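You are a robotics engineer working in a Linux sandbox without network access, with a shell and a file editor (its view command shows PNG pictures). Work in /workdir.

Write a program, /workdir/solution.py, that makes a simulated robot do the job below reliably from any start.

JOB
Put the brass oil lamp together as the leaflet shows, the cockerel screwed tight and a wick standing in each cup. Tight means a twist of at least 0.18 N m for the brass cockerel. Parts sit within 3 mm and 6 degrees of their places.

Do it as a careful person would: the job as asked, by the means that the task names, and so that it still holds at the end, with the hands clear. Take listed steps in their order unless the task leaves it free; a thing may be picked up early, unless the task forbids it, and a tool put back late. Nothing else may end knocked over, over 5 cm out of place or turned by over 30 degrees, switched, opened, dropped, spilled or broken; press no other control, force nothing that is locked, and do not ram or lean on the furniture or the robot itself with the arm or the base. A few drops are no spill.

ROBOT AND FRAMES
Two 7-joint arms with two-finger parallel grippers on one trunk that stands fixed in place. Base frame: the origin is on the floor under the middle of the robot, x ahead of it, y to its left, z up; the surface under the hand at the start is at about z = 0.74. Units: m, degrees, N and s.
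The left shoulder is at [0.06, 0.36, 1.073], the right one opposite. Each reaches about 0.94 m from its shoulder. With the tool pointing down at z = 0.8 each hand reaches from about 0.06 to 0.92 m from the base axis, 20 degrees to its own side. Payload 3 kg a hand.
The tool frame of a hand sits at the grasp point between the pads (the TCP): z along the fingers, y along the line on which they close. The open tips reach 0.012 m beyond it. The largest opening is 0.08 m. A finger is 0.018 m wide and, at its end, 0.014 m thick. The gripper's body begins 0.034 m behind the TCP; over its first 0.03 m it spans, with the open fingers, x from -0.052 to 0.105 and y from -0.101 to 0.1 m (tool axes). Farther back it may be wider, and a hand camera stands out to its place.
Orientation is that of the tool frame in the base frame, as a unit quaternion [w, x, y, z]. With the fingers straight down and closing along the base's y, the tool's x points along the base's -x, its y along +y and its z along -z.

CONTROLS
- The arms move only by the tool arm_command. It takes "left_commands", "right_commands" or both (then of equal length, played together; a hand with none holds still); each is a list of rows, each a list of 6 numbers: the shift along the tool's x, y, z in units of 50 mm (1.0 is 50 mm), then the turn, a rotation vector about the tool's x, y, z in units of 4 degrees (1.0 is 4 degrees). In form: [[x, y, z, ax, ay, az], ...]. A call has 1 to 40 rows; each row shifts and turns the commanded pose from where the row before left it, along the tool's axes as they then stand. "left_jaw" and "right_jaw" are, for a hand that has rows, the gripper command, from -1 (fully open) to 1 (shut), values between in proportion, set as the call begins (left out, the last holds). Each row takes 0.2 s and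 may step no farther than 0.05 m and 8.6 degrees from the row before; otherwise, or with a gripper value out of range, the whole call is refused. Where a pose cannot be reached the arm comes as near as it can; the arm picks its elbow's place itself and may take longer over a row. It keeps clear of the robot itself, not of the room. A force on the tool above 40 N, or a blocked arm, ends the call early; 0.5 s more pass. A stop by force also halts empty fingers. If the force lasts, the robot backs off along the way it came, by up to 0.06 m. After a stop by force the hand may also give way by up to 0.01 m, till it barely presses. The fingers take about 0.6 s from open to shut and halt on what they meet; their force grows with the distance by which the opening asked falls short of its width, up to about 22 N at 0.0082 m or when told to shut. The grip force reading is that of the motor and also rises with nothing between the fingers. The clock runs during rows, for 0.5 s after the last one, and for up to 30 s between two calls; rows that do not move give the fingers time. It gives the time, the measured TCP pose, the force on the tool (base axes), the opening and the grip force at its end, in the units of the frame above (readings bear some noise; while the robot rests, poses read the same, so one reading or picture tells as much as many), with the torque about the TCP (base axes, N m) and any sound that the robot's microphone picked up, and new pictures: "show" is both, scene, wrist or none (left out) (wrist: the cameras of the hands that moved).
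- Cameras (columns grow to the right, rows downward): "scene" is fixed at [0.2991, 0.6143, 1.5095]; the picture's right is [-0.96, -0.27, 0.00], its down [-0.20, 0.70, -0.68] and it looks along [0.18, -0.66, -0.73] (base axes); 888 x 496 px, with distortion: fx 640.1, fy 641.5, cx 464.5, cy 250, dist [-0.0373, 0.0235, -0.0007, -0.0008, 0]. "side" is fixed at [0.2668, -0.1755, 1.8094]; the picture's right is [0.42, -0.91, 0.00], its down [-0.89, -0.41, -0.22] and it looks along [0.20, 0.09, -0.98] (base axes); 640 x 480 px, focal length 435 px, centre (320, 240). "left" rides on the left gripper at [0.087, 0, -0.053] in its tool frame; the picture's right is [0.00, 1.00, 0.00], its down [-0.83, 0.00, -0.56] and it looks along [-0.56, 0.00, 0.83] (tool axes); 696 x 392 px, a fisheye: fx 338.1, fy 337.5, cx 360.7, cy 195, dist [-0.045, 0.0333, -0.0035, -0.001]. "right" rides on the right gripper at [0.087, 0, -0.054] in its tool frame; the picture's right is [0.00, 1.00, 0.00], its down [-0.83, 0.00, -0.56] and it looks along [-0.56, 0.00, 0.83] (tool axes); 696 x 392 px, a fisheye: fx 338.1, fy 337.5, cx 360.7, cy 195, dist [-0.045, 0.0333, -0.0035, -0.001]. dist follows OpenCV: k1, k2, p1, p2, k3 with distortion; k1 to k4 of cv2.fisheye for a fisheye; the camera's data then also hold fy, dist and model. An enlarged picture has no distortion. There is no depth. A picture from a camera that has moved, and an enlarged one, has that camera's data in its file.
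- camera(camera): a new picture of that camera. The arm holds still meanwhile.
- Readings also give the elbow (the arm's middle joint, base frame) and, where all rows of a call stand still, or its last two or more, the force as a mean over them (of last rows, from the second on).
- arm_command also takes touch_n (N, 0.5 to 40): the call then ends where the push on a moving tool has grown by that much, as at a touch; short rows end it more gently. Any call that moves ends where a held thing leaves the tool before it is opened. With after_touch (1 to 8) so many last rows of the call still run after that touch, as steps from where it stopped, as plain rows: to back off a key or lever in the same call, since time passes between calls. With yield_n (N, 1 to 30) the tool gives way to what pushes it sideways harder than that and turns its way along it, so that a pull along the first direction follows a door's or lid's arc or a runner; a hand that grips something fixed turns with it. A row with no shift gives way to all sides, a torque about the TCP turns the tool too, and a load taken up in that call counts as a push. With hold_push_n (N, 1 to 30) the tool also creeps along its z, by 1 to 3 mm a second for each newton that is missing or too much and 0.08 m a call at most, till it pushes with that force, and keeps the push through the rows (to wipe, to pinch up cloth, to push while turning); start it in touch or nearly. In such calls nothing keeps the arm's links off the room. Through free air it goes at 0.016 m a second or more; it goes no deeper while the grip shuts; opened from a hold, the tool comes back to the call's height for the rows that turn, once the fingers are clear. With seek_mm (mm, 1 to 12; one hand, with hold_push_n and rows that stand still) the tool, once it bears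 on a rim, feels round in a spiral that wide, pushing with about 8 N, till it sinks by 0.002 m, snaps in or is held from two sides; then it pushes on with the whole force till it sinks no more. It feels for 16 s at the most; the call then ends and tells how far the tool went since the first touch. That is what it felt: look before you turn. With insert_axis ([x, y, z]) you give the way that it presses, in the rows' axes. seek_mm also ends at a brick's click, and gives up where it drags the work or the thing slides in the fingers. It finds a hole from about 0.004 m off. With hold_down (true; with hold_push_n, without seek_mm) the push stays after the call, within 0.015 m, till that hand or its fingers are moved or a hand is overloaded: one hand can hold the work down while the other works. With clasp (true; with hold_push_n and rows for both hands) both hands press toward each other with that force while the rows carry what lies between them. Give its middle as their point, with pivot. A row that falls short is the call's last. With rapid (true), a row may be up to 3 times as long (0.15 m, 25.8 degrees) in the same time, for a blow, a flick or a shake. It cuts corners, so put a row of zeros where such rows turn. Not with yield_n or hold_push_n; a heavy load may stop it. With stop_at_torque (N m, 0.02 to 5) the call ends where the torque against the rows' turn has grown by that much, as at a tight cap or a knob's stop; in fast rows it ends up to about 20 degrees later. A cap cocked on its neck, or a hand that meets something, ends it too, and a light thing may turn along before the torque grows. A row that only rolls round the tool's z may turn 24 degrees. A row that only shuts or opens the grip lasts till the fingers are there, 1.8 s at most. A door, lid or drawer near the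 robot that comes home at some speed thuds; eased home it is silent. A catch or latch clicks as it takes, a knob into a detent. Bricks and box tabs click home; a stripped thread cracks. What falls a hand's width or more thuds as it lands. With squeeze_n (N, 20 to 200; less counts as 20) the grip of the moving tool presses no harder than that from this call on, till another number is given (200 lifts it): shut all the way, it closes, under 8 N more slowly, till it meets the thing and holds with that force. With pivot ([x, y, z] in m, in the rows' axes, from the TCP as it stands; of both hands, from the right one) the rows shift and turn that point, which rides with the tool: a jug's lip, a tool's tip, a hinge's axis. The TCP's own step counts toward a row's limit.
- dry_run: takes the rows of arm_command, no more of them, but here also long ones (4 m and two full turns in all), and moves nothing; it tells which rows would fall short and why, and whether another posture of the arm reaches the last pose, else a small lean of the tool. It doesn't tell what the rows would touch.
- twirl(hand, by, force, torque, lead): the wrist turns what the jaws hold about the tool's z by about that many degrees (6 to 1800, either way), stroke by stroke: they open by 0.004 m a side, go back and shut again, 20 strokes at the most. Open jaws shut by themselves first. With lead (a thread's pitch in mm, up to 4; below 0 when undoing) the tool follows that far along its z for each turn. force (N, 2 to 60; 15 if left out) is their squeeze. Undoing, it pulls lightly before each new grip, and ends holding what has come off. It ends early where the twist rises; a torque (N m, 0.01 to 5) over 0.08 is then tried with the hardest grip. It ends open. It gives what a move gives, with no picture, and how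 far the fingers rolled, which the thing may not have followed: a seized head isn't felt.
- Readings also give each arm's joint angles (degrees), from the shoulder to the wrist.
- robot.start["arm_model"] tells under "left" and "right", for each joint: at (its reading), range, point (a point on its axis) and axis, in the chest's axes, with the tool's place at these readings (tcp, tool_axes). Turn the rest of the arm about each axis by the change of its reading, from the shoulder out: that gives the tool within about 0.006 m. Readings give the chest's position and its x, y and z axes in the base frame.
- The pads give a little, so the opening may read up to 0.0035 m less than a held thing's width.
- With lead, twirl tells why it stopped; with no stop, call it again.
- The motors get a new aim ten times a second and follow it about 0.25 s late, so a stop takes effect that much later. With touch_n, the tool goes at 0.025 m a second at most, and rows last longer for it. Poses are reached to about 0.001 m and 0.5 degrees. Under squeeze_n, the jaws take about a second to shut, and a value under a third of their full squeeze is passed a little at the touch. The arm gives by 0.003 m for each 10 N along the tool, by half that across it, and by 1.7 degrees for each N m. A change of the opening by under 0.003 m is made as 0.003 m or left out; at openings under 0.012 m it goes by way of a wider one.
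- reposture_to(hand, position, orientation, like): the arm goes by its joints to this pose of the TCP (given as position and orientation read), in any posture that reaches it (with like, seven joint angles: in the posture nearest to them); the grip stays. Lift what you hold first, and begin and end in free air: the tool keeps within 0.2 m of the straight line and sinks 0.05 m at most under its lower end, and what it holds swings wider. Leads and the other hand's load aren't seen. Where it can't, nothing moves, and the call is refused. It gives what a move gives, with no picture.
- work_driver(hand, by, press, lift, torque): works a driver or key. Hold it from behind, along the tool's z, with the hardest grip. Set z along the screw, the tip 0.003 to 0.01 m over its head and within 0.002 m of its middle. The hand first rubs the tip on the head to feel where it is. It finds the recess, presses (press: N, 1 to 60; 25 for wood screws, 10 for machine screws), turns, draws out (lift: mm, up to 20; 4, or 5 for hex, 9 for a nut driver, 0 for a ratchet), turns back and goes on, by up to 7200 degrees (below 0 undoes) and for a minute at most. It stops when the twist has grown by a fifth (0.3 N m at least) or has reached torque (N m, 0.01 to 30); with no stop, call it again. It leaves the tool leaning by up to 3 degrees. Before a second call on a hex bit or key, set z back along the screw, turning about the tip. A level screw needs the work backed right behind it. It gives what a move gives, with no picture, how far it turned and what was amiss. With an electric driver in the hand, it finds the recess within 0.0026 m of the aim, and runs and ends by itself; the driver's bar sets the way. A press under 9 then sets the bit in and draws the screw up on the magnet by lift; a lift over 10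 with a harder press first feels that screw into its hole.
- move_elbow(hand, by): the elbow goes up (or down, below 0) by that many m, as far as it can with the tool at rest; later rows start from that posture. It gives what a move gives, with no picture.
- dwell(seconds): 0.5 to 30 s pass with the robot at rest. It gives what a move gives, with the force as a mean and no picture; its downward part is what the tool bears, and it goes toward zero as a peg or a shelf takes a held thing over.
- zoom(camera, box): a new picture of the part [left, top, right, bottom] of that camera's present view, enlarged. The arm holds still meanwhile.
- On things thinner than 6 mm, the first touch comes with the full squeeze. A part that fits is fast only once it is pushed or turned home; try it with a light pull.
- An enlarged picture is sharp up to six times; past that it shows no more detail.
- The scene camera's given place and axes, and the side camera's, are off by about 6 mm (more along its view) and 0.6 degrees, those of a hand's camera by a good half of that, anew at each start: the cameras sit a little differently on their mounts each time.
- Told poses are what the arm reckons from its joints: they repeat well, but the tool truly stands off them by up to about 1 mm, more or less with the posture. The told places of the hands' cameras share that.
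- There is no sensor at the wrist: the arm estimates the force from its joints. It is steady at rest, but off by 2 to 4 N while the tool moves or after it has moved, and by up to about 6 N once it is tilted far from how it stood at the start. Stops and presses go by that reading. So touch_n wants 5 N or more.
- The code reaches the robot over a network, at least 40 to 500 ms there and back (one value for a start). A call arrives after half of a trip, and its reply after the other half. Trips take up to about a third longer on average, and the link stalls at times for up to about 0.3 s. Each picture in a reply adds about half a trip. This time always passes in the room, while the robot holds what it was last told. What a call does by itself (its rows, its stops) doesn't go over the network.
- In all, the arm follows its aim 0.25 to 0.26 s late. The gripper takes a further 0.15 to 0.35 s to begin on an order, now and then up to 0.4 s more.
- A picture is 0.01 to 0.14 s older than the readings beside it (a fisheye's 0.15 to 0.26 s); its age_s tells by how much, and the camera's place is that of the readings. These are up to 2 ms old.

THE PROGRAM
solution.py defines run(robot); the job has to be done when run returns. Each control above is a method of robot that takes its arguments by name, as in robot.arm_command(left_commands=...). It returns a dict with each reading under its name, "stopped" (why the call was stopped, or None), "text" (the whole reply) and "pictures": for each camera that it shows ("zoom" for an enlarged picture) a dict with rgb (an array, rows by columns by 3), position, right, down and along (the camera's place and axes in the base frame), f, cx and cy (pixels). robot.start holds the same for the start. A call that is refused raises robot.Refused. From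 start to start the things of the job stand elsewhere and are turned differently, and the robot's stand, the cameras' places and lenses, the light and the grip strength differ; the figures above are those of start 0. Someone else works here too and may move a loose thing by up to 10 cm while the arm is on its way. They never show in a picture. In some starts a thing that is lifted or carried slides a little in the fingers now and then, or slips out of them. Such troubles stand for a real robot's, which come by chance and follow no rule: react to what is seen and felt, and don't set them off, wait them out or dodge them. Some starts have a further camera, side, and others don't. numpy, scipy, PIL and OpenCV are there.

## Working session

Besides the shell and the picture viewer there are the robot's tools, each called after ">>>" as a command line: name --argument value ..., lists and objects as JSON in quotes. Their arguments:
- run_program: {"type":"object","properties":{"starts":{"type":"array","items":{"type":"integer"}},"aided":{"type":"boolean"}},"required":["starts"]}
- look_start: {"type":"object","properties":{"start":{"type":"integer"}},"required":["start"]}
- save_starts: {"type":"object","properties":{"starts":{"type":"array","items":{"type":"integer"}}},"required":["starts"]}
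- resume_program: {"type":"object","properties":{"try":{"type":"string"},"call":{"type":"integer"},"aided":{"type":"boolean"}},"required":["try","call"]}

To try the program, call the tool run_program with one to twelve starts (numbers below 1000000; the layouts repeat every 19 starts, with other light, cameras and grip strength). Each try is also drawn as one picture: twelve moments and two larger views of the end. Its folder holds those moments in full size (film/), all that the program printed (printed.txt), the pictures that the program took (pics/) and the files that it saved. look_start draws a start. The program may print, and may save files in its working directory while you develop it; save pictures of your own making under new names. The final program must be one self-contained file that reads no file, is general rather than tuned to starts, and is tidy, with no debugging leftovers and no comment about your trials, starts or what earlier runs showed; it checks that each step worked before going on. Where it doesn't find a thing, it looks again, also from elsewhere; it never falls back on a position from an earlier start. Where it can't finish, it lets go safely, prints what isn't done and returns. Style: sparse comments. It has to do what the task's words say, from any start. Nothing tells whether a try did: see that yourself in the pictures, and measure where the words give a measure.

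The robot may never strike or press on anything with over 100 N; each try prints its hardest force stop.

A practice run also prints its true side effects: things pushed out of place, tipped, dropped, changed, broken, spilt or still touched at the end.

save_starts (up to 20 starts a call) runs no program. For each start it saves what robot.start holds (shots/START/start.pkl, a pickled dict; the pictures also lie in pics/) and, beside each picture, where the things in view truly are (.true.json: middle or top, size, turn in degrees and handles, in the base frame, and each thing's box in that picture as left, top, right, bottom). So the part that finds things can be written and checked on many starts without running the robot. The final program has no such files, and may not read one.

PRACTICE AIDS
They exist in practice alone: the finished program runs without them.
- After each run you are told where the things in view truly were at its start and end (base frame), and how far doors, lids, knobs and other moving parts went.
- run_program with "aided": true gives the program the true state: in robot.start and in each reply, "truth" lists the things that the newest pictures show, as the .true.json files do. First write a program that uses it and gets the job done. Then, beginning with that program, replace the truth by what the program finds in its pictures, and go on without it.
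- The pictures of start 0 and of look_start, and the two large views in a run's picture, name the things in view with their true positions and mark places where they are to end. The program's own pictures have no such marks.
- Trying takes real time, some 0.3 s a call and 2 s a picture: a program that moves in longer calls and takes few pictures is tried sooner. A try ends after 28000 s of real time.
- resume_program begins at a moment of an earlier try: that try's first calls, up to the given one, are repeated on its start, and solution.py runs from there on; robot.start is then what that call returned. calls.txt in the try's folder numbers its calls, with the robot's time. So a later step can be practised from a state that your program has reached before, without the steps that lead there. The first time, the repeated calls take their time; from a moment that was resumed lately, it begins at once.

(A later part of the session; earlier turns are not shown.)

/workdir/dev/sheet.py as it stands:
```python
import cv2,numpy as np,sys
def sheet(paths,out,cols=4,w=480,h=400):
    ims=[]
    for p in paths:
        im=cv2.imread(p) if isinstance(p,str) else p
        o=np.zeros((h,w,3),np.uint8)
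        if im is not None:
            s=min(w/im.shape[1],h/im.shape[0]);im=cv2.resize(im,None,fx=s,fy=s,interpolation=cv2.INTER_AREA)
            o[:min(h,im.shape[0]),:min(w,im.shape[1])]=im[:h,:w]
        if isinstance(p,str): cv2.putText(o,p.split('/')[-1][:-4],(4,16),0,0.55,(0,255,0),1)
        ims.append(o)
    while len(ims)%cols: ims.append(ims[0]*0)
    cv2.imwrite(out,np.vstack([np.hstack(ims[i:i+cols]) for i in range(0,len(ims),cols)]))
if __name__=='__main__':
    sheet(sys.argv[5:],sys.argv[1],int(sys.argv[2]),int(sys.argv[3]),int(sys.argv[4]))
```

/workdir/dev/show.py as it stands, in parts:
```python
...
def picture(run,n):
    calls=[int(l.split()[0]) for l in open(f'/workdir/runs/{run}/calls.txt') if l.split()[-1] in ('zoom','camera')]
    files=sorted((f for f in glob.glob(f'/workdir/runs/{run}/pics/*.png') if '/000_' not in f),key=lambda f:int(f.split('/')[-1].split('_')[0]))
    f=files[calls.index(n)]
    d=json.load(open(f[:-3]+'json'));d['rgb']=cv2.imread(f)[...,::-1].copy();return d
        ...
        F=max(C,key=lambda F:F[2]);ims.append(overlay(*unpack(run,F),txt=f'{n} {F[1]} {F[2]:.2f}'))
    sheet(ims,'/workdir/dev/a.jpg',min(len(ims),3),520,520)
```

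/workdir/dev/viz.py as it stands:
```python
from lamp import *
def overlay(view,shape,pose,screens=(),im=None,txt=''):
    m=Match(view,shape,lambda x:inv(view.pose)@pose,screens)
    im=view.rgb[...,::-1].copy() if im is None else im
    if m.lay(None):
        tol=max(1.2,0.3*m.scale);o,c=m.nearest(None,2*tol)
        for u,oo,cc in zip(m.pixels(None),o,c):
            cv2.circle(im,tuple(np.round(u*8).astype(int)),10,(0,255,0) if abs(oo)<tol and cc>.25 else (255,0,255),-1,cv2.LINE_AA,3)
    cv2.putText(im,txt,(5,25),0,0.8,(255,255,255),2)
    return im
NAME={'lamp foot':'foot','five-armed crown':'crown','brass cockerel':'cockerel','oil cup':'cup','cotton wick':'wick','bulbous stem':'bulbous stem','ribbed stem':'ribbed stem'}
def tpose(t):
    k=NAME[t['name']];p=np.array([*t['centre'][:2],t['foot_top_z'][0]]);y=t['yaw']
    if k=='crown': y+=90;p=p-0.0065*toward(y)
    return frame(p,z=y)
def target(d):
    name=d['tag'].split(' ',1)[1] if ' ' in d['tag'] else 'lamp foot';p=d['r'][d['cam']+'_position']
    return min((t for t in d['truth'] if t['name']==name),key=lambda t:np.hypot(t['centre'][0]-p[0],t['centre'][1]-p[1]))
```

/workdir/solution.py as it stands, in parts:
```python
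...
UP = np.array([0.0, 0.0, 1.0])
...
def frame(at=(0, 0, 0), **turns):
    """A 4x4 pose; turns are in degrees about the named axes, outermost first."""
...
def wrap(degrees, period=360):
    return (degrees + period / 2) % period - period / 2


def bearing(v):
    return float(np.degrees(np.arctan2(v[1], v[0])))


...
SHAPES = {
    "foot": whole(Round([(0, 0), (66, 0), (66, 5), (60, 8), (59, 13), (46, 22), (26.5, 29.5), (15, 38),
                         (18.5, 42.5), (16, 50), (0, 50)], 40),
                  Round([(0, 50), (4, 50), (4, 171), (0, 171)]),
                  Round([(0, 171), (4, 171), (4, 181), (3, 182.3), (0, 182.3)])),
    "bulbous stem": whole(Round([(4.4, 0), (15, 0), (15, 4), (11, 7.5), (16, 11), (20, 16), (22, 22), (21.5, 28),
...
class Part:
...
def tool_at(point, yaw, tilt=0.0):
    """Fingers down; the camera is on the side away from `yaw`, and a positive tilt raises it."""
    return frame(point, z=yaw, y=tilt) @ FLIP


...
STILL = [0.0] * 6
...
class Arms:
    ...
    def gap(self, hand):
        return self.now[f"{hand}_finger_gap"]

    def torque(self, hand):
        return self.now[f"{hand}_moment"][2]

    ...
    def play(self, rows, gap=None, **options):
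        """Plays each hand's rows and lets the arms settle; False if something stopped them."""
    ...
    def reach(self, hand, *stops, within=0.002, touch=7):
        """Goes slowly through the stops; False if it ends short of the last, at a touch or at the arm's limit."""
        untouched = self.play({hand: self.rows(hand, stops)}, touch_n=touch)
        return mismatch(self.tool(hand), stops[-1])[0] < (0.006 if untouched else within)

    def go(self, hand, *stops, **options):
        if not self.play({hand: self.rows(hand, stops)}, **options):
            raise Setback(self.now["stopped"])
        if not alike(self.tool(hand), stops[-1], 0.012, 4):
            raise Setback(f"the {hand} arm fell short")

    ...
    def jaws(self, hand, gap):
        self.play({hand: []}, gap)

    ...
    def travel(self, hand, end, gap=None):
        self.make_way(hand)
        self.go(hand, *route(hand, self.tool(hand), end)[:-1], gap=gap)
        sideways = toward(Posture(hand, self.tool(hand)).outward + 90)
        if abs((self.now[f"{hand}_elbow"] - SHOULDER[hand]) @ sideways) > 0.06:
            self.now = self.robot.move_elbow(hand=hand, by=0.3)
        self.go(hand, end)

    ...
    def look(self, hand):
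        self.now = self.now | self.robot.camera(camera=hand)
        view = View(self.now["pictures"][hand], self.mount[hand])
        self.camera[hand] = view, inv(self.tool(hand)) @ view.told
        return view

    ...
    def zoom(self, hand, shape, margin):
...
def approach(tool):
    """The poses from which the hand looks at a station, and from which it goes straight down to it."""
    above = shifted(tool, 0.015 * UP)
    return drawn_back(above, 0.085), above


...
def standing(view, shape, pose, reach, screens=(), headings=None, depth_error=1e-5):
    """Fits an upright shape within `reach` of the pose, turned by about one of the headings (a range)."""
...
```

>>> run_program --starts '[120,121,122,123,124,125,126,127,128,129,130,131]'

```text
start 120: the program ran to its end; ended at 960 s after 540 calls; force stops 0; side effects: none; picture: runs/024_start120/film.png
truly, at the start (base frame, m): lamp foot middle [0.556, 0.042, 0.831], turned 92.0 degrees; bulbous stem middle [0.416, 0.198, 0.768], turned -128.0 degrees; five-armed crown middle [0.642, 0.279, 0.751], turned -4.0 degrees; ribbed stem middle [0.402, -0.101, 0.761], turned 62.0 degrees; oil cup middle [0.594, -0.083, 0.751], turned 58.0 degrees; cotton wick middle [0.71, -0.083, 0.757], turned -72.0 degrees; oil cup middle [0.632, 0.154, 0.751], turned 89.0 degrees; cotton wick middle [0.347, -0.276, 0.757], turned -101.0 degrees; oil cup middle [0.419, -0.253, 0.751], turned -116.0 degrees; cotton wick middle [0.704, -0.252, 0.757], turned 70.0 degrees; oil cup middle [0.507, -0.157, 0.751], turned 156.0 degrees; cotton wick middle [0.653, -0.119, 0.757], turned -20.0 degrees; oil cup middle [0.631, -0.213, 0.751], turned 63.0 degrees; cotton wick middle [0.719, 0.11, 0.757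], turned 135.0 degrees; brass cockerel middle [0.359, 0.32, 0.774], turned 69.0 degrees; fudge middle [0.591, -0.389, 0.758], turned -6.0 degrees
truly, at the end (base frame, m): lamp foot middle [0.554, 0.043, 0.831], turned 91.0 degrees; bulbous stem middle [0.554, 0.043, 0.818], turned -130.0 degrees; five-armed crown middle [0.555, 0.05, 0.857], turned -4.0 degrees; ribbed stem middle [0.555, 0.044, 0.889], turned 91.0 degrees; oil cup middle [0.512, -0.007, 0.856], turned -26.0 degrees; cotton wick middle [0.493, 0.068, 0.873], turned -93.0 degrees; oil cup middle [0.619, 0.059, 0.856], turned 13.0 degrees; cotton wick middle [0.56, 0.109, 0.873], turned -106.0 degrees; oil cup middle [0.56, 0.109, 0.856], turned -120.0 degrees; cotton wick middle [0.589, -0.012, 0.873], turned -124.0 degrees; oil cup middle [0.494, 0.069, 0.856], turned 163.0 degrees; cotton wick middle [0.512, -0.007, 0.873], turned -1.0 degrees; oil cup middle [0.589, -0.011, 0.856], turned 94.0 degrees; cotton wick middle [0.618, 0.06, 0.873], turned -139.0 degrees; brass cockerel middle [0.555, 0.043, 0.944], turned 109.0 degrees; red box left front ear middle [0.407, -0.563, 0.741], turned to -0.0 degrees (shut 90.0, open 0.0)
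truly, parts that move: red box left front ear turns from 90 (shut) to 0 (open) degrees: -0 at the start, -0 to -0 on the way, -0 at the end
Setback: the wick has moved.
Setback: stopped in row 4 (right hand): the held thing left the tool; the commanded pose is now the measured one.

start 121: the program ran to its end; ended at 815 s after 478 calls; force stops 0; side effects: none; picture: runs/024_start121/film.png
truly, at the start (base frame, m): lamp foot middle [0.662, -0.006, 0.831], turned 95.0 degrees; bulbous stem middle [0.569, -0.159, 0.768], turned -127.0 degrees; five-armed crown middle [0.685, 0.219, 0.751], turned 164.0 degrees; ribbed stem middle [0.541, -0.086, 0.761], turned 81.0 degrees; oil cup middle [0.803, -0.034, 0.751], turned -177.0 degrees; cotton wick middle [0.685, -0.214, 0.757], turned -88.0 degrees; oil cup middle [0.697, -0.136, 0.751], turned 169.0 degrees; cotton wick middle [0.54, -0.03, 0.757], turned 119.0 degrees; oil cup middle [0.781, 0.071, 0.751], turned -143.0 degrees; cotton wick middle [0.753, -0.125, 0.757], turned -15.0 degrees; oil cup middle [0.457, -0.29, 0.751], turned -114.0 degrees; cotton wick middle [0.447, -0.125, 0.757], turned -84.0 degrees; oil cup middle [0.715, -0.299, 0.751], turned 150.0 degrees; cotton wick middle [0.438, -0.175, 0.757], turned 112.0 degrees; brass cockerel middle [0.448, -0.022, 0.774], turned -35.0 degrees; biscuit middle [0.609, -0.439, 0.756], turned -90.0 degrees
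truly, at the end (base frame, m): lamp foot middle [0.63, 0.031, 0.831], turned 95.0 degrees; bulbous stem middle [0.631, 0.031, 0.818], turned -106.0 degrees; five-armed crown middle [0.629, 0.037, 0.857], turned 17.0 degrees; ribbed stem middle [0.631, 0.031, 0.889], turned -19.0 degrees; oil cup middle [0.682, -0.009, 0.856], turned 162.0 degrees; cotton wick middle [0.564, 0.034, 0.873], turned -137.0 degrees; oil cup middle [0.609, -0.031, 0.856], turned -166.0 degrees; cotton wick middle [0.608, -0.031, 0.873], turned 131.0 degrees; oil cup middle [0.612, 0.094, 0.856], turned -117.0 degrees; cotton wick middle [0.683, -0.01, 0.873], turned 62.0 degrees; oil cup middle [0.685, 0.069, 0.856], turned -154.0 degrees; cotton wick middle [0.612, 0.094, 0.873], turned -98.0 degrees; oil cup middle [0.565, 0.033, 0.856], turned -166.0 degrees; cotton wick middle [0.686, 0.07, 0.873], turned 42.0 degrees; brass cockerel middle [0.63, 0.031, 0.944], turned -51.0 degrees; red box left front ear middle [0.507, -0.613, 0.741], turned to -0.0 degrees (shut 90.0, open 0.0)
truly, parts that move: red box left front ear turns from 90 (shut) to 0 (open) degrees: -0 at the start, -0 to -0 on the way, -0 at the end
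Setback: the cup has moved.

start 122: the program ran to its end; ended at 712 s after 449 calls; force stops 1, the hardest at 40 N; side effects: none; picture: runs/024_start122/film.png
truly, at the start (base frame, m): lamp foot middle [0.682, -0.021, 0.831], turned 6.0 degrees; bulbous stem middle [0.476, 0.209, 0.768], turned 32.0 degrees; five-armed crown middle [0.668, 0.198, 0.751], turned 34.0 degrees; ribbed stem middle [0.461, -0.054, 0.761], turned -97.0 degrees; oil cup middle [0.532, -0.093, 0.751], turned 60.0 degrees; cotton wick middle [0.631, -0.125, 0.757], turned -83.0 degrees; oil cup middle [0.631, -0.185, 0.751], turned 110.0 degrees; cotton wick middle [0.707, -0.319, 0.757], turned -7.0 degrees; oil cup middle [0.431, 0.1, 0.751], turned -153.0 degrees; cotton wick middle [0.554, -0.34, 0.757], turned 177.0 degrees; oil cup middle [0.546, -0.014, 0.751], turned 174.0 degrees; cotton wick middle [0.687, -0.14, 0.757], turned 76.0 degrees; oil cup middle [0.784, -0.222, 0.751], turned -168.0 degrees; cotton wick middle [0.398, -0.314, 0.757], turned 42.0 degrees; brass cockerel middle [0.414, 0.322, 0.774], turned 18.0 degrees; biscuit middle [0.559, -0.439, 0.756], turned -90.0 degrees
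truly, at the end (base frame, m): lamp foot middle [0.681, -0.021, 0.831], turned 6.0 degrees; bulbous stem middle [0.681, -0.021, 0.818], turned 22.0 degrees; five-armed crown middle [0.679, -0.015, 0.857], turned 17.0 degrees; ribbed stem middle [0.681, -0.022, 0.889], turned -76.0 degrees; oil cup middle [0.659, -0.083, 0.856], turned 71.0 degrees; cotton wick middle [0.614, -0.02, 0.873], turned -135.0 degrees; oil cup middle [0.615, -0.021, 0.856], turned 63.0 degrees; cotton wick middle [0.733, -0.061, 0.873], turned 152.0 degrees; oil cup middle [0.662, 0.042, 0.856], turned -150.0 degrees; cotton wick middle [0.735, 0.016, 0.873], turned -177.0 degrees; oil cup middle [0.735, 0.016, 0.856], turned 103.0 degrees; cotton wick middle [0.659, -0.083, 0.873], turned 79.0 degrees; oil cup middle [0.733, -0.061, 0.856], turned -70.0 degrees; cotton wick middle [0.663, 0.043, 0.873], turned 82.0 degrees; brass cockerel middle [0.681, -0.021, 0.944], turned -49.0 degrees; red box left front ear middle [0.457, -0.613, 0.741], turned to -0.0 degrees (shut 90.0, open 0.0)
truly, parts that move: red box left front ear turns from 90 (shut) to 0 (open) degrees: -0 at the start, -0 to -0 on the way, -0 at the end

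start 123: the program ran to its end; ended at 864 s after 552 calls; force stops 0; side effects: none; picture: runs/024_start123/film.png
truly, at the start (base frame, m): lamp foot middle [0.752, 0.021, 0.831], turned 170.0 degrees; bulbous stem middle [0.665, 0.156, 0.768], turned -8.0 degrees; five-armed crown middle [0.765, 0.306, 0.751], turned -179.0 degrees; ribbed stem middle [0.495, 0.28, 0.761], turned 159.0 degrees; oil cup middle [0.63, 0.239, 0.751], turned -172.0 degrees; cotton wick middle [0.693, -0.102, 0.757], turned -173.0 degrees; oil cup middle [0.783, -0.111, 0.751], turned 149.0 degrees; cotton wick middle [0.539, -0.047, 0.757], turned 167.0 degrees; oil cup middle [0.474, 0.156, 0.751], turned -49.0 degrees; cotton wick middle [0.751, -0.196, 0.757], turned -131.0 degrees; oil cup middle [0.469, 0.067, 0.751], turned -114.0 degrees; cotton wick middle [0.76, 0.194, 0.757], turned 47.0 degrees; oil cup middle [0.511, -0.116, 0.751], turned 169.0 degrees; cotton wick middle [0.572, -0.21, 0.757], turned 93.0 degrees; brass cockerel middle [0.638, 0.338, 0.774], turned 0.0 degrees; biscuit middle [0.609, -0.339, 0.756], turned -90.0 degrees
truly, at the end (base frame, m): lamp foot middle [0.705, -0.026, 0.831], turned 162.0 degrees; bulbous stem middle [0.705, -0.026, 0.818], turned -27.0 degrees; five-armed crown middle [0.71, -0.031, 0.857], turned -136.0 degrees; ribbed stem middle [0.705, -0.027, 0.889], turned 138.0 degrees; oil cup middle [0.697, 0.039, 0.856], turned 150.0 degrees; cotton wick middle [0.764, 0.002, 0.873], turned 167.0 degrees; oil cup middle [0.751, -0.074, 0.856], turned 177.0 degrees; cotton wick middle [0.675, -0.083, 0.873], turned 170.0 degrees; oil cup middle [0.641, -0.015, 0.856], turned 1.0 degrees; cotton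 wick middle [0.751, -0.073, 0.873], turned -133.0 degrees; oil cup middle [0.765, 0.002, 0.856], turned -163.0 degrees; cotton wick middle [0.642, -0.015, 0.873], turned 82.0 degrees; oil cup middle [0.675, -0.084, 0.856], turned 170.0 degrees; cotton wick middle [0.697, 0.037, 0.873], turned 101.0 degrees; brass cockerel middle [0.705, -0.026, 0.944], turned -63.0 degrees; red box inner wall middle [0.451, -0.62, 0.741], turned to 0.0 degrees (shut 90.0, open 0.0)
truly, parts that move: red box left front ear turns from 90 (shut) to 0 (open) degrees: -0 at the start, -0 to -0 on the way, -0 at the end; red box inner wall turns from 90 (shut) to 0 (open) degrees: 0 at the start, 0 to 0 on the way, 0 at the end
Setback: the place for the bulbous stem is not as it was seen.
Setback: the cockerel is not in its place.

start 124: the program ran to its end; ended at 990 s after 579 calls; force stops 0; side effects: none; picture: runs/024_start124/film.png
truly, at the start (base frame, m): lamp foot middle [0.637, 0.024, 0.831], turned 87.0 degrees; bulbous stem middle [0.497, -0.092, 0.768], turned 149.0 degrees; five-armed crown middle [0.673, 0.239, 0.751], turned -27.0 degrees; ribbed stem middle [0.532, 0.238, 0.761], turned -150.0 degrees; oil cup middle [0.506, -0.25, 0.751], turned -150.0 degrees; cotton wick middle [0.773, -0.156, 0.757], turned -160.0 degrees; oil cup middle [0.446, 0.069, 0.751], turned -62.0 degrees; cotton wick middle [0.495, -0.182, 0.757], turned -115.0 degrees; oil cup middle [0.833, 0.007, 0.751], turned 4.0 degrees; cotton wick middle [0.516, 0.007, 0.757], turned -164.0 degrees; oil cup middle [0.839, -0.074, 0.751], turned 144.0 degrees; cotton wick middle [0.798, 0.06, 0.757], turned 44.0 degrees; oil cup middle [0.623, -0.095, 0.751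], turned 160.0 degrees; cotton wick middle [0.563, -0.211, 0.757], turned -98.0 degrees; brass cockerel middle [0.472, 0.378, 0.774], turned 156.0 degrees; biscuit middle [0.609, -0.389, 0.756], turned -90.0 degrees
truly, at the end (base frame, m): lamp foot middle [0.601, 0.029, 0.831], turned 87.0 degrees; bulbous stem middle [0.601, 0.029, 0.818], turned 160.0 degrees; five-armed crown middle [0.602, 0.035, 0.857], turned -6.0 degrees; ribbed stem middle [0.601, 0.029, 0.889], turned -168.0 degrees; oil cup middle [0.666, 0.042, 0.856], turned 147.0 degrees; cotton wick middle [0.636, -0.029, 0.873], turned -85.0 degrees; oil cup middle [0.609, 0.094, 0.856], turned -82.0 degrees; cotton wick middle [0.61, 0.095, 0.873], turned -136.0 degrees; oil cup middle [0.541, 0.055, 0.856], turned 21.0 degrees; cotton wick middle [0.665, 0.042, 0.873], turned 59.0 degrees; oil cup middle [0.557, -0.021, 0.856], turned 162.0 degrees; cotton wick middle [0.542, 0.055, 0.873], turned 110.0 degrees; oil cup middle [0.635, -0.028, 0.856], turned -155.0 degrees; cotton wick middle [0.558, -0.021, 0.873], turned -34.0 degrees; brass cockerel middle [0.601, 0.029, 0.944], turned -43.0 degrees; red box inner wall middle [0.451, -0.67, 0.741], turned to 0.0 degrees (shut 90.0, open 0.0)
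truly, parts that move: red box inner wall turns from 90 (shut) to 0 (open) degrees: 0 at the start, 0 to 0 on the way, 0 at the end; red box left front ear turns from 90 (shut) to 0 (open) degrees: -0 at the start, -0 to -0 on the way, -0 at the end
Setback: stopped in row 4 (left hand): the held thing left the tool; the commanded pose is now the measured one.

start 125: the program ran to its end; ended at 1224 s after 613 calls; force stops 0; side effects: none; picture: runs/024_start125/film.png
truly, at the start (base frame, m): lamp foot middle [0.639, 0.124, 0.831], turned 88.0 degrees; bulbous stem middle [0.572, -0.013, 0.768], turned -17.0 degrees; five-armed crown middle [0.606, 0.32, 0.751], turned -167.0 degrees; ribbed stem middle [0.481, 0.188, 0.761], turned -163.0 degrees; oil cup middle [0.701, -0.016, 0.751], turned -167.0 degrees; cotton wick middle [0.704, -0.186, 0.757], turned -64.0 degrees; oil cup middle [0.513, 0.085, 0.751], turned 67.0 degrees; cotton wick middle [0.441, -0.009, 0.757], turned -96.0 degrees; oil cup middle [0.772, -0.167, 0.751], turned -104.0 degrees; cotton wick middle [0.681, -0.069, 0.757], turned 162.0 degrees; oil cup middle [0.778, 0.044, 0.751], turned -168.0 degrees; cotton wick middle [0.62, -0.22, 0.757], turned 0.0 degrees; oil cup middle [0.606, -0.118, 0.751], turned -65.0 degrees; cotton wick middle [0.806, -0.071, 0.757], turned 13.0 degrees; brass cockerel middle [0.764, 0.168, 0.774], turned 82.0 degrees; pittu tube middle [0.735, 0.48, 0.802], turned 90.0 degrees
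truly, at the end (base frame, m): lamp foot middle [0.57, 0.118, 0.831], turned 90.0 degrees; bulbous stem middle [0.57, 0.118, 0.818], turned -12.0 degrees; five-armed crown middle [0.575, 0.114, 0.857], turned -127.0 degrees; ribbed stem middle [0.57, 0.117, 0.889], turned 172.0 degrees; oil cup middle [0.548, 0.055, 0.856], turned -155.0 degrees; cotton wick middle [0.548, 0.055, 0.873], turned -91.0 degrees; oil cup middle [0.551, 0.18, 0.856], turned 69.0 degrees; cotton wick middle [0.551, 0.18, 0.873], turned -153.0 degrees; oil cup middle [0.622, 0.078, 0.856], turned 55.0 degrees; cotton wick middle [0.622, 0.077, 0.873], turned -112.0 degrees; oil cup middle [0.504, 0.119, 0.856], turned 132.0 degrees; cotton wick middle [0.624, 0.156, 0.873], turned -75.0 degrees; oil cup middle [0.623, 0.155, 0.856], turned 150.0 degrees; cotton wick middle [0.504, 0.119, 0.873], turned -31.0 degrees; brass cockerel middle [0.57, 0.118, 0.944], turned 117.0 degrees; red box inner wall middle [0.451, -0.62, 0.741], turned to 0.0 degrees (shut 90.0, open 0.0)
truly, parts that move: red box left front ear turns from 90 (shut) to 0 (open) degrees: -0 at the start, -0 to -0 on the way, -0 at the end; red box inner wall turns from 90 (shut) to 0 (open) degrees: 0 at the start, 0 to 0 on the way, 0 at the end
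Setback: stopped in row 15 (right hand): the held thing left the tool; the commanded pose is now the measured one.

start 126: the program ran to its end; ended at 701 s after 421 calls; force stops 0; side effects: none; picture: runs/024_start126/film.png
truly, at the start (base frame, m): lamp foot middle [0.575, -0.02, 0.831], turned 18.0 degrees; bulbous stem middle [0.402, 0.171, 0.768], turned -91.0 degrees; five-armed crown middle [0.622, 0.235, 0.751], turned -96.0 degrees; ribbed stem middle [0.503, 0.232, 0.761], turned -125.0 degrees; oil cup middle [0.432, 0.078, 0.751], turned -123.0 degrees; cotton wick middle [0.674, -0.332, 0.757], turned -136.0 degrees; oil cup middle [0.408, -0.06, 0.751], turned -10.0 degrees; cotton wick middle [0.409, -0.114, 0.757], turned 116.0 degrees; oil cup middle [0.703, 0.035, 0.751], turned -16.0 degrees; cotton wick middle [0.727, -0.221, 0.757], turned -118.0 degrees; oil cup middle [0.483, -0.298, 0.751], turned 79.0 degrees; cotton wick middle [0.674, -0.136, 0.757], turned -140.0 degrees; oil cup middle [0.659, -0.194, 0.751], turned 122.0 degrees; cotton wick middle [0.715, -0.102, 0.757], turned 107.0 degrees; brass cockerel middle [0.465, 0.169, 0.774], turned 50.0 degrees; sieve disc middle [0.505, 0.38, 0.752], turned 90.0 degrees
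truly, at the end (base frame, m): lamp foot middle [0.575, -0.021, 0.831], turned 17.0 degrees; bulbous stem middle [0.575, -0.021, 0.818], turned -91.0 degrees; five-armed crown middle [0.578, -0.016, 0.857], turned -30.0 degrees; ribbed stem middle [0.575, -0.021, 0.889], turned 129.0 degrees; oil cup middle [0.582, -0.087, 0.856], turned -57.0 degrees; cotton wick middle [0.531, 0.028, 0.873], turned -65.0 degrees; oil cup middle [0.639, -0.035, 0.856], turned 83.0 degrees; cotton wick middle [0.608, 0.036, 0.873], turned 26.0 degrees; oil cup middle [0.608, 0.036, 0.856], turned -16.0 degrees; cotton wick middle [0.514, -0.049, 0.873], turned -138.0 degrees; oil cup middle [0.531, 0.028, 0.856], turned 106.0 degrees; cotton wick middle [0.582, -0.087, 0.873], turned -135.0 degrees; oil cup middle [0.515, -0.048, 0.856], turned 101.0 degrees; cotton wick middle [0.64, -0.035, 0.873], turned 80.0 degrees; brass cockerel middle [0.575, -0.021, 0.944], turned 122.0 degrees; red box left front ear middle [0.457, -0.613, 0.741], turned to -0.0 degrees (shut 90.0, open 0.0)
truly, parts that move: red box left front ear turns from 90 (shut) to 0 (open) degrees: -0 at the start, -0 to -0 on the way, -0 at the end

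start 127: the program ran to its end; ended at 749 s after 449 calls; force stops 0; side effects: none; picture: runs/024_start127/film.png
truly, at the start (base frame, m): lamp foot middle [0.628, -0.046, 0.831], turned 100.0 degrees; bulbous stem middle [0.5, 0.113, 0.768], turned -1.0 degrees; five-armed crown middle [0.674, 0.19, 0.751], turned 85.0 degrees; ribbed stem middle [0.495, 0.224, 0.761], turned 117.0 degrees; oil cup middle [0.476, -0.186, 0.751], turned 99.0 degrees; cotton wick middle [0.763, -0.155, 0.757], turned 70.0 degrees; oil cup middle [0.406, -0.253, 0.751], turned -15.0 degrees; cotton wick middle [0.563, -0.362, 0.757], turned -23.0 degrees; oil cup middle [0.484, -0.004, 0.751], turned 147.0 degrees; cotton wick middle [0.469, -0.278, 0.757], turned 135.0 degrees; oil cup middle [0.767, -0.099, 0.751], turned -84.0 degrees; cotton wick middle [0.636, -0.312, 0.757], turned -39.0 degrees; oil cup middle [0.624, -0.186, 0.751], turned -30.0 degrees; cotton wick middle [0.438, -0.372, 0.757], turned 99.0 degrees; brass cockerel middle [0.396, 0.072, 0.774], turned -119.0 degrees; biscuit middle [0.559, -0.489, 0.756], turned -90.0 degrees
truly, at the end (base frame, m): lamp foot middle [0.661, -0.001, 0.831], turned 99.0 degrees; bulbous stem middle [0.661, -0.001, 0.818], turned 4.0 degrees; five-armed crown middle [0.659, 0.005, 0.857], turned 18.0 degrees; ribbed stem middle [0.661, 0.0, 0.889], turned 110.0 degrees; oil cup middle [0.595, 0.0, 0.856], turned -171.0 degrees; cotton wick middle [0.714, -0.039, 0.873], turned 123.0 degrees; oil cup middle [0.714, 0.037, 0.856], turned -69.0 degrees; cotton wick middle [0.641, -0.064, 0.873], turned 108.0 degrees; oil cup middle [0.641, -0.063, 0.856], turned 159.0 degrees; cotton wick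 middle [0.643, 0.061, 0.873], turned 168.0 degrees; oil cup middle [0.714, -0.039, 0.856], turned 75.0 degrees; cotton wick middle [0.595, 0.0, 0.873], turned -22.0 degrees; oil cup middle [0.641, 0.062, 0.856], turned -117.0 degrees; cotton wick middle [0.715, 0.037, 0.873], turned 74.0 degrees; brass cockerel middle [0.661, 0.0, 0.944], turned -47.0 degrees; oil cake middle [0.518, -0.561, 0.762], turned -90.0 degrees

start 128: the program ran to its end; ended at 887 s after 500 calls; force stops 0; side effects: none; picture: runs/024_start128/film.png
truly, at the start (base frame, m): lamp foot middle [0.561, 0.174, 0.831], turned -19.0 degrees; bulbous stem middle [0.351, 0.186, 0.768], turned 46.0 degrees; five-armed crown middle [0.577, 0.376, 0.751], turned -5.0 degrees; ribbed stem middle [0.425, 0.391, 0.761], turned -59.0 degrees; oil cup middle [0.395, 0.013, 0.751], turned 175.0 degrees; cotton wick middle [0.638, 0.018, 0.757], turned 66.0 degrees; oil cup middle [0.536, -0.129, 0.751], turned -2.0 degrees; cotton wick middle [0.697, -0.082, 0.757], turned 175.0 degrees; oil cup middle [0.459, -0.072, 0.751], turned -71.0 degrees; cotton wick middle [0.531, 0.022, 0.757], turned 92.0 degrees; oil cup middle [0.603, -0.052, 0.751], turned -170.0 degrees; cotton wick middle [0.457, -0.132, 0.757], turned -36.0 degrees; oil cup middle [0.348, -0.064, 0.751], turned 174.0 degrees; cotton wick middle [0.442, 0.109, 0.757], turned -99.0 degrees; brass cockerel middle [0.423, 0.291, 0.774], turned 39.0 degrees; pittu tube middle [0.635, 0.53, 0.802], turned 90.0 degrees
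truly, at the end (base frame, m): lamp foot middle [0.561, 0.172, 0.831], turned -20.0 degrees; bulbous stem middle [0.561, 0.172, 0.818], turned 39.0 degrees; five-armed crown middle [0.56, 0.178, 0.857], turned 5.0 degrees; ribbed stem middle [0.561, 0.172, 0.889], turned -81.0 degrees; oil cup middle [0.622, 0.198, 0.856], turned 93.0 degrees; cotton wick middle [0.606, 0.122, 0.873], turned 152.0 degrees; oil cup middle [0.497, 0.186, 0.856], turned 91.0 degrees; cotton wick middle [0.623, 0.198, 0.873], turned 63.0 degrees; oil cup middle [0.528, 0.115, 0.856], turned -72.0 degrees; cotton wick middle [0.528, 0.116, 0.873], turned 90.0 degrees; oil cup middle [0.605, 0.122, 0.856], turned -114.0 degrees; cotton wick middle [0.555, 0.239, 0.873], turned -28.0 degrees; oil cup middle [0.555, 0.238, 0.856], turned 164.0 degrees; cotton wick middle [0.497, 0.187, 0.873], turned -171.0 degrees; brass cockerel middle [0.562, 0.172, 0.944], turned 153.0 degrees; red box inner wall middle [0.351, -0.57, 0.741], turned to 0.0 degrees (shut 90.0, open 0.0)
truly, parts that move: red box inner wall turns from 90 (shut) to 0 (open) degrees: 0 at the start, 0 to 0 on the way, 0 at the end
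Setback: the wick has moved.

start 129: the program ran to its end; ended at 741 s after 438 calls; force stops 0; side effects: none; picture: runs/024_start129/film.png
truly, at the start (base frame, m): lamp foot middle [0.603, 0.151, 0.831], turned 93.0 degrees; bulbous stem middle [0.451, 0.135, 0.768], turned 25.0 degrees; five-armed crown middle [0.785, 0.235, 0.751], turned -96.0 degrees; ribbed stem middle [0.565, 0.263, 0.761], turned -34.0 degrees; oil cup middle [0.56, -0.293, 0.751], turned -109.0 degrees; cotton wick middle [0.505, 0.059, 0.757], turned 112.0 degrees; oil cup middle [0.452, -0.076, 0.751], turned 35.0 degrees; cotton wick middle [0.581, -0.165, 0.757], turned 83.0 degrees; oil cup middle [0.49, -0.155, 0.751], turned 47.0 degrees; cotton wick middle [0.917, -0.217, 0.757], turned 179.0 degrees; oil cup middle [0.792, -0.007, 0.751], turned -95.0 degrees; cotton wick middle [0.771, -0.121, 0.757], turned 56.0 degrees; oil cup middle [0.671, -0.191, 0.751], turned 18.0 degrees; cotton wick middle [0.881, -0.233, 0.757], turned 85.0 degrees; brass cockerel middle [0.591, -0.056, 0.774], turned -124.0 degrees; sieve disc middle [0.555, 0.38, 0.752], turned 90.0 degrees
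truly, at the end (base frame, m): lamp foot middle [0.603, 0.151, 0.831], turned 93.0 degrees; bulbous stem middle [0.603, 0.152, 0.818], turned 34.0 degrees; five-armed crown middle [0.6, 0.146, 0.857], turned 150.0 degrees; ribbed stem middle [0.603, 0.151, 0.889], turned -25.0 degrees; oil cup middle [0.664, 0.177, 0.856], turned 155.0 degrees; cotton wick middle [0.537, 0.166, 0.873], turned 38.0 degrees; oil cup middle [0.538, 0.166, 0.856], turned 97.0 degrees; cotton wick middle [0.664, 0.178, 0.873], turned 3.0 degrees; oil cup middle [0.597, 0.217, 0.856], turned 52.0 degrees; cotton wick middle [0.597, 0.218, 0.873], turned 109.0 degrees; oil cup middle [0.647, 0.102, 0.856], turned 7.0 degrees; cotton wick middle [0.57, 0.093, 0.873], turned 86.0 degrees; oil cup middle [0.57, 0.094, 0.856], turned 33.0 degrees; cotton wick middle [0.648, 0.101, 0.873], turned -173.0 degrees; brass cockerel middle [0.603, 0.152, 0.944], turned -24.0 degrees; red box left front ear middle [0.507, -0.613, 0.741], turned to -0.0 degrees (shut 90.0, open 0.0)
truly, parts that move: red box left front ear turns from 90 (shut) to 0 (open) degrees: -0 at the start, -0 to -0 on the way, -0 at the end

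start 130: the program ran to its end; ended at 848 s after 480 calls; force stops 0; side effects: none; picture: runs/024_start130/film.png
truly, at the start (base frame, m): lamp foot middle [0.506, 0.011, 0.831], turned 177.0 degrees; bulbous stem middle [0.385, 0.158, 0.768], turned -117.0 degrees; five-armed crown middle [0.666, 0.244, 0.751], turned 97.0 degrees; ribbed stem middle [0.357, 0.052, 0.761], turned -13.0 degrees; oil cup middle [0.459, -0.269, 0.751], turned -158.0 degrees; cotton wick middle [0.36, -0.099, 0.757], turned 177.0 degrees; oil cup middle [0.389, -0.017, 0.751], turned -157.0 degrees; cotton wick middle [0.338, -0.304, 0.757], turned -4.0 degrees; oil cup middle [0.389, -0.171, 0.751], turned 108.0 degrees; cotton wick middle [0.627, -0.306, 0.757], turned -24.0 degrees; oil cup middle [0.365, -0.247, 0.751], turned -58.0 degrees; cotton wick middle [0.665, 0.021, 0.757], turned 49.0 degrees; oil cup middle [0.574, -0.198, 0.751], turned 145.0 degrees; cotton wick middle [0.565, -0.266, 0.757], turned -155.0 degrees; brass cockerel middle [0.383, 0.247, 0.774], turned 39.0 degrees; biscuit middle [0.509, -0.439, 0.756], turned -90.0 degrees
truly, at the end (base frame, m): lamp foot middle [0.507, 0.01, 0.831], turned 176.0 degrees; bulbous stem middle [0.508, 0.01, 0.818], turned -127.0 degrees; five-armed crown middle [0.502, 0.013, 0.857], turned 53.0 degrees; ribbed stem middle [0.507, 0.009, 0.889], turned -57.0 degrees; oil cup middle [0.529, 0.071, 0.856], turned -177.0 degrees; cotton wick middle [0.527, -0.055, 0.873], turned 173.0 degrees; oil cup middle [0.526, -0.054, 0.856], turned -64.0 degrees; cotton wick middle [0.529, 0.07, 0.873], turned -26.0 degrees; oil cup middle [0.453, -0.029, 0.856], turned 53.0 degrees; cotton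 wick middle [0.454, 0.049, 0.873], turned 43.0 degrees; oil cup middle [0.454, 0.049, 0.856], turned -5.0 degrees; cotton wick middle [0.454, -0.028, 0.873], turned 76.0 degrees; oil cup middle [0.573, 0.008, 0.856], turned -81.0 degrees; cotton wick middle [0.573, 0.008, 0.873], turned 38.0 degrees; brass cockerel middle [0.508, 0.009, 0.944], turned 113.0 degrees; red box left front ear middle [0.407, -0.613, 0.741], turned to -0.0 degrees (shut 90.0, open 0.0)
truly, parts that move: red box left front ear turns from 90 (shut) to 0 (open) degrees: -0 at the start, -0 to -0 on the way, -0 at the end
Setback: the wick has moved.

start 131: the program ran to its end; ended at 906 s after 460 calls; force stops 0; side effects: none; picture: runs/024_start131/film.png
truly, at the start (base frame, m): lamp foot middle [0.58, -0.07, 0.831], turned 176.0 degrees; bulbous stem middle [0.481, 0.055, 0.768], turned 142.0 degrees; five-armed crown middle [0.66, 0.131, 0.751], turned -10.0 degrees; ribbed stem middle [0.52, 0.247, 0.761], turned 20.0 degrees; oil cup middle [0.762, -0.155, 0.751], turned -90.0 degrees; cotton wick middle [0.462, -0.161, 0.757], turned -42.0 degrees; oil cup middle [0.426, -0.326, 0.751], turned 5.0 degrees; cotton wick middle [0.711, -0.072, 0.757], turned -23.0 degrees; oil cup middle [0.45, -0.048, 0.751], turned 34.0 degrees; cotton wick middle [0.397, -0.228, 0.757], turned -64.0 degrees; oil cup middle [0.54, -0.366, 0.751], turned -53.0 degrees; cotton wick middle [0.546, -0.178, 0.757], turned -152.0 degrees; oil cup middle [0.623, -0.328, 0.751], turned -144.0 degrees; cotton wick middle [0.69, -0.146, 0.757], turned 52.0 degrees; brass cockerel middle [0.496, 0.19, 0.774], turned -150.0 degrees; biscuit middle [0.559, -0.489, 0.756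], turned -90.0 degrees
truly, at the end (base frame, m): lamp foot middle [0.58, -0.07, 0.831], turned 175.0 degrees; bulbous stem middle [0.579, -0.07, 0.818], turned 127.0 degrees; five-armed crown middle [0.582, -0.064, 0.857], turned -23.0 degrees; ribbed stem middle [0.58, -0.07, 0.889], turned -119.0 degrees; oil cup middle [0.594, -0.135, 0.856], turned -4.0 degrees; cotton wick middle [0.605, -0.009, 0.873], turned -139.0 degrees; oil cup middle [0.53, -0.027, 0.856], turned 55.0 degrees; cotton wick middle [0.645, -0.076, 0.873], turned 18.0 degrees; oil cup middle [0.605, -0.01, 0.856], turned -35.0 degrees; cotton wick middle [0.53, -0.027, 0.873], turned -17.0 degrees; oil cup middle [0.523, -0.105, 0.856], turned 38.0 degrees; cotton wick middle [0.523, -0.106, 0.873], turned -179.0 degrees; oil cup middle [0.644, -0.077, 0.856], turned 76.0 degrees; cotton wick middle [0.594, -0.136, 0.873], turned 35.0 degrees; brass cockerel middle [0.579, -0.07, 0.944], turned -60.0 degrees; oil cake middle [0.518, -0.561, 0.762], turned -90.0 degrees
Setback: the cup has moved.
```

```bash
cd /workdir; ls runs/024_start123; sed -n 1,6p runs/024_start123/calls.txt; grep -n "zoom\|camera" runs/024_start123/calls.txt | awk '{printf "%s:%s:%s ", $1,$2,$NF}' | cut -c1-2600; ls runs/024_start123/pics | head -8
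```

```text
calls.txt
film
film.png
pics
printed.txt
solution.py
1 2.6 s arm_command
2 2.6 s camera
3 2.7 s camera
4 5.1 s arm_command
5 5.2 s camera
6 5.2 s camera
2:2:2.6:camera 3:3:2.7:camera 5:5:5.2:camera 6:6:5.2:camera 8:8:7.5:camera 9:9:7.6:camera 11:11:11.0:camera 12:12:11.1:camera 17:17:21.2:zoom 20:20:26.8:zoom 23:23:30.9:zoom 26:26:36.0:zoom 30:30:47.0:zoom 33:33:52.6:zoom 36:36:57.7:zoom 40:40:63.7:zoom 44:44:87.0:zoom 46:46:88.3:zoom 54:54:101.5:zoom 59:59:106.5:zoom 61:61:107.8:zoom 67:67:115.5:zoom 68:68:115.9:zoom 76:76:123.0:zoom 82:82:133.2:camera 83:83:133.3:camera 85:85:135.8:camera 86:86:135.8:camera 88:88:138.1:camera 89:89:138.1:camera 91:91:141.6:camera 92:92:141.7:camera 96:96:149.8:zoom 102:102:164.3:zoom 104:104:165.7:zoom 110:110:174.4:zoom 111:111:174.6:zoom 116:116:182.7:zoom 122:122:197.1:zoom 124:124:198.4:zoom 130:130:207.5:zoom 140:140:225.1:zoom 142:142:228.2:zoom 148:148:237.2:zoom 149:149:237.6:zoom 154:154:244.5:zoom 159:159:249.9:zoom 161:161:251.2:zoom 167:167:260.9:zoom 168:168:261.2:zoom 173:173:268.0:zoom 178:178:272.9:zoom 180:180:276.4:zoom 186:186:286.0:zoom 187:187:286.4:zoom 194:194:315.2:zoom 200:200:324.5:camera 201:201:324.6:camera 203:203:327.1:camera 204:204:327.1:camera 206:206:329.4:camera 207:207:329.4:camera 209:209:332.9:camera 210:210:333.0:camera 214:214:341.5:zoom 217:217:346.4:zoom 222:222:353.3:zoom 223:223:354.9:zoom 255:255:434.5:zoom 259:259:443.0:zoom 260:260:444.8:zoom 293:293:528.9:zoom 297:297:537.8:zoom 298:298:539.5:zoom 308:308:551.7:zoom 312:312:556.1:zoom 313:313:557.9:zoom 322:322:569.0:zoom 325:325:573.2:zoom 331:331:584.4:zoom 333:333:585.8:zoom 339:339:595.2:zoom 340:340:595.5:zoom 345:345:600.9:zoom 351:351:612.9:zoom 353:353:614.3:zoom 359:359:623.1:zoom 360:360:623.4:zoom 365:365:628.6:zoom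 371:371:638.1:zoom 373:373:639.5:zoom 379:379:650.0:zoom 380:380:650.3:zoom 385:385:655.7:zoom 391:391:666.2:zoom 393:393:667.5:zoom 399:399:676.4:zoom 400:400:676.6:zoom 405:405:681.8:zoom 411:411:691.8:zoom 413:413:693.1:zoom 419:419:702.5:zoom 420:420:702.8:zoom 425:425:708.0:zoom 428:428:711.4:zoom 433:433:716.4:zoom 435:435:717.7:zoom 441:441:726.6:zoom 442:442:726.8:zoom 447:447:732.1:zoom 452:452:736.9:zoom 454:454:738.2:zoom 460:460:747.2:zoom 461:461:747.4:zoom 466:466:752.7:zoom 472:472:763.3:zoom 474:474:764.6:zoom 480:480:772.7:zoom 481:481:773.0:zoom 486:486:778.6:zoom 493:493:789.6:zoom 495:495:790.9:zoom 501:501:799.9:zoom 502:502:800.1:zoom 507:507:805.3:zoom 513:513:816.6:zoom 515:515:818.0:zoom 521:521:827.4:zoom 530:530:837.9:zoom 532:532:839.2:zoom 538:538:848.5:zoom 539:539:848.7:zoom 544:544:854.1:zoom 547:547:858.5:zoom 548:548:858.7:zoom 549:549:858.9:zoom 550:550:859.1:zoom 551:551:859.2:zoom 
000_left.json
000_left.png
000_right.json
000_right.png
000_scene.json
000_scene.png
000_side.json
000_side.png
```

View /workdir/runs/024_start123/film.png

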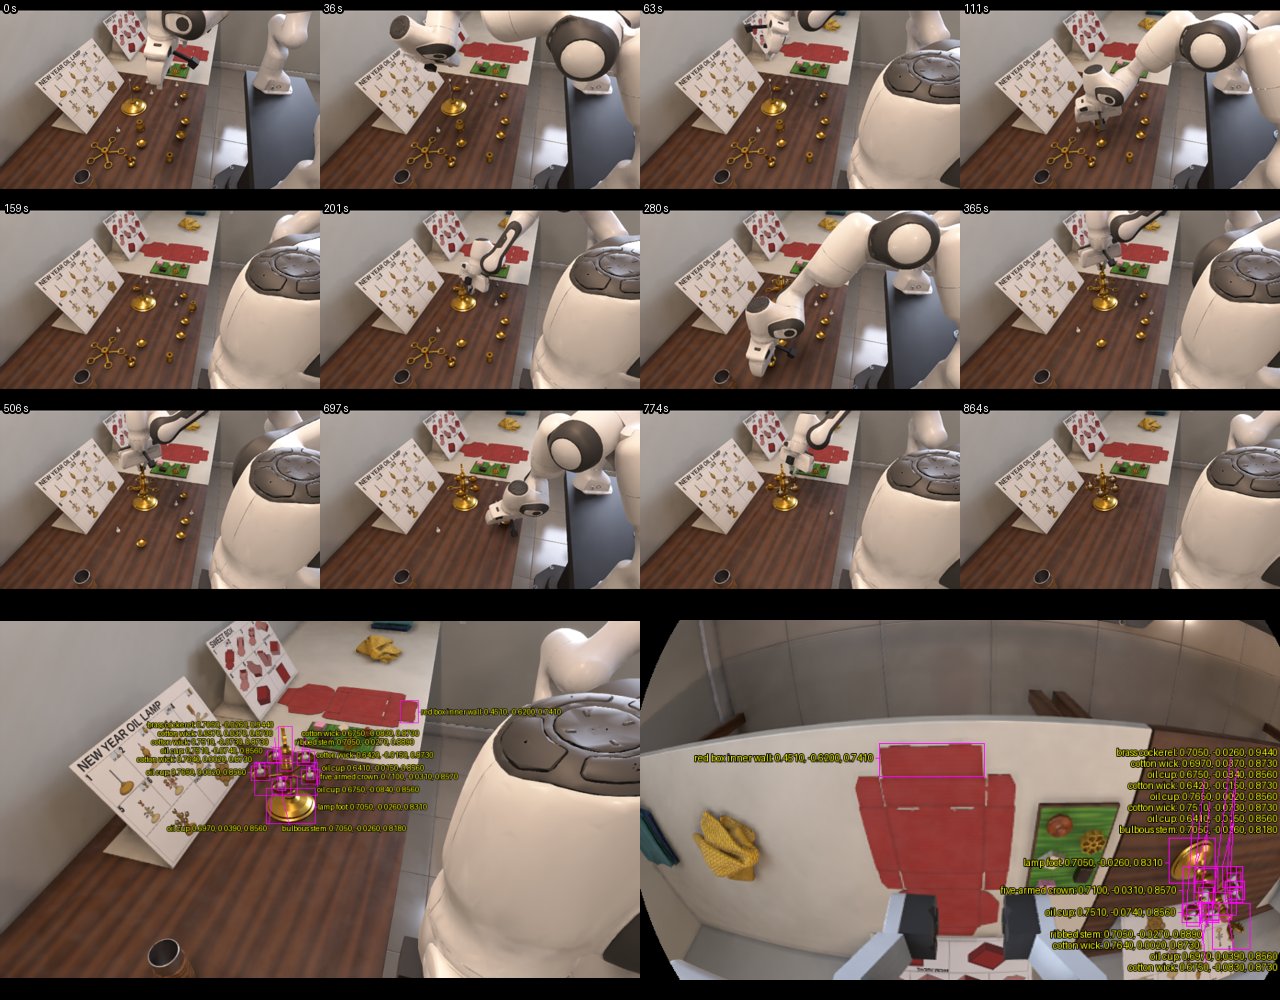

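```bash
cd /workdir/dev && cat > pics.py <<'E'
from show import *
run=sys.argv[1];ims=[]
for n in sys.argv[2:]:
    d=picture(run,int(n));im=d['rgb'][...,::-1].copy();cv2.putText(im,n,(10,40),0,1.2,(0,255,0),2);ims.append(im);print(n,np.round(d['position'],3))
sheet(ims,'/workdir/dev/a.jpg',min(len(ims),3),420,420)
E
python3 pics.py 024_start123 54 68 96 187 194 217; sed -n 186,196p ../runs/024_start123/calls.txt | tr '\n' ';'
```

```text
54 [0.692 0.062 1.069]
68 [0.631 0.109 1.044]
96 [ 0.681 -0.138  1.113]
187 [ 0.626 -0.006  1.113]
194 [ 0.798 -0.034  1.115]
217 [ 0.677 -0.132  1.113]
186 286.0 s zoom;187 286.4 s zoom;188 287.7 s arm_command;189 289.0 s arm_command;190 306.4 s arm_command;191 311.7 s arm_command;192 313.8 s arm_command;193 315.1 s arm_command;194 315.2 s zoom;195 317.9 s arm_command;196 317.9 s dry_run;
```

View /workdir/dev/a.jpg

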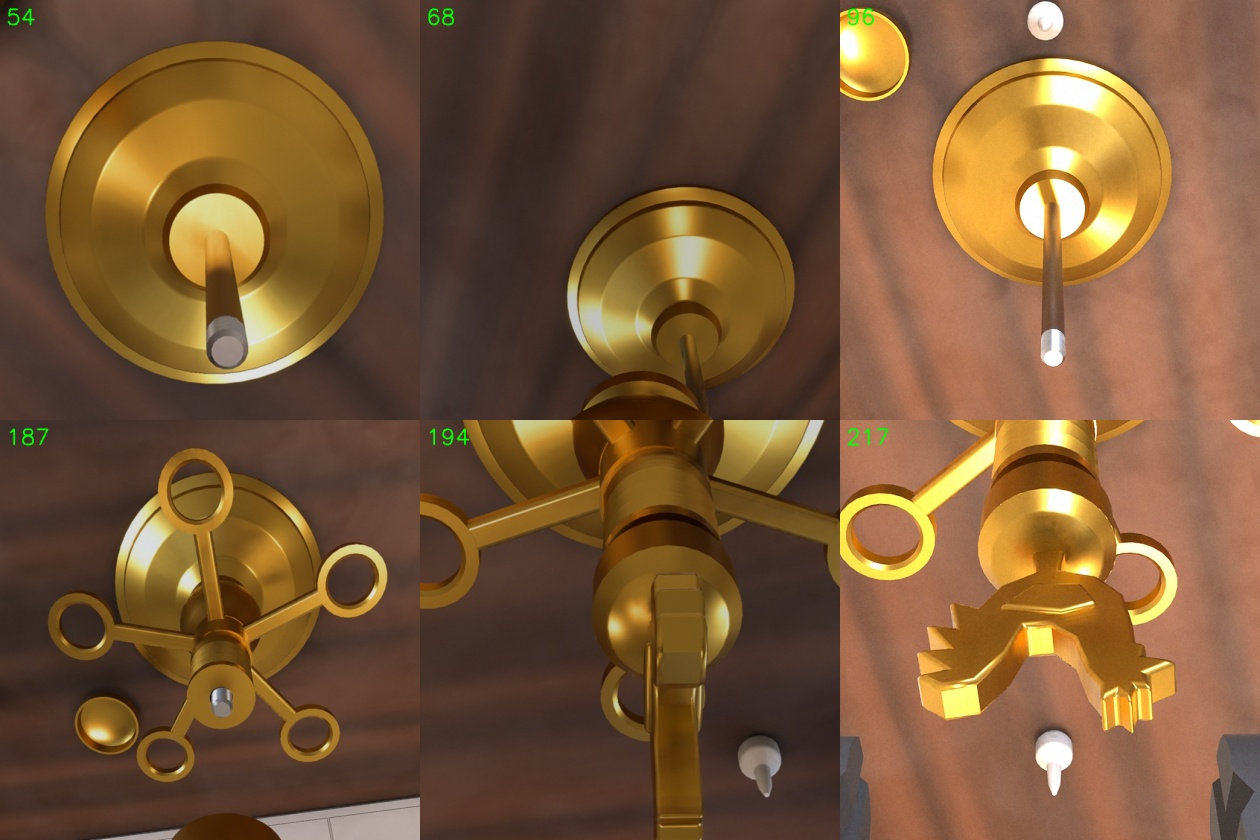

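```bash
cd /workdir && cp solution.py dev/final_024.py && tail -2 runs/024_start126/calls.txt && cat dev/final_024.py > solution.py && cat >> solution.py <<'E'


def run(robot):
    arms, hand = Arms(robot), "left"
    at = np.array([0.575, -0.021, 0.910])
    arms.travel(hand, approach(tool_at(at + 0.05 * UP, -30))[0], 0.07)
    arms.look(hand)
    part = Part("cockerel", frame(at))
    pose, score = standing(arms.zoom(hand, part.shape, 0.012), SHAPES["cockerel"], part.pose, 0.012, (), range(0, 360, 20), 0.005)
    yaw = wrap(bearing(pose[:, 0]) + 30, 180) - 30
    print("heading", yaw, score)
    tool = tool_at(at + 0.05 * UP, yaw)
    arms.go(hand, *approach(tool))
    arms.reach(hand, tool)
    zero = arms.torque(hand)
    arms.jaws(hand, 0)
    out = []
    for i in range(24):
        arms.play({hand: [[0, 0, 0, 0, 0, -0.25], STILL, STILL]})
        out.append("%.2f" % (arms.torque(hand) - zero))
    print("gap", arms.gap(hand), "Mz by degree", *out)
    before = arms.torque(hand)
    arms.jaws(hand, 0.05)
    print("drop", before - arms.torque(hand))
    arms.go(hand, *approach(arms.tool(hand))[::-1])
E
```

```text
420 696.3 s zoom
421 700.5 s arm_command
```

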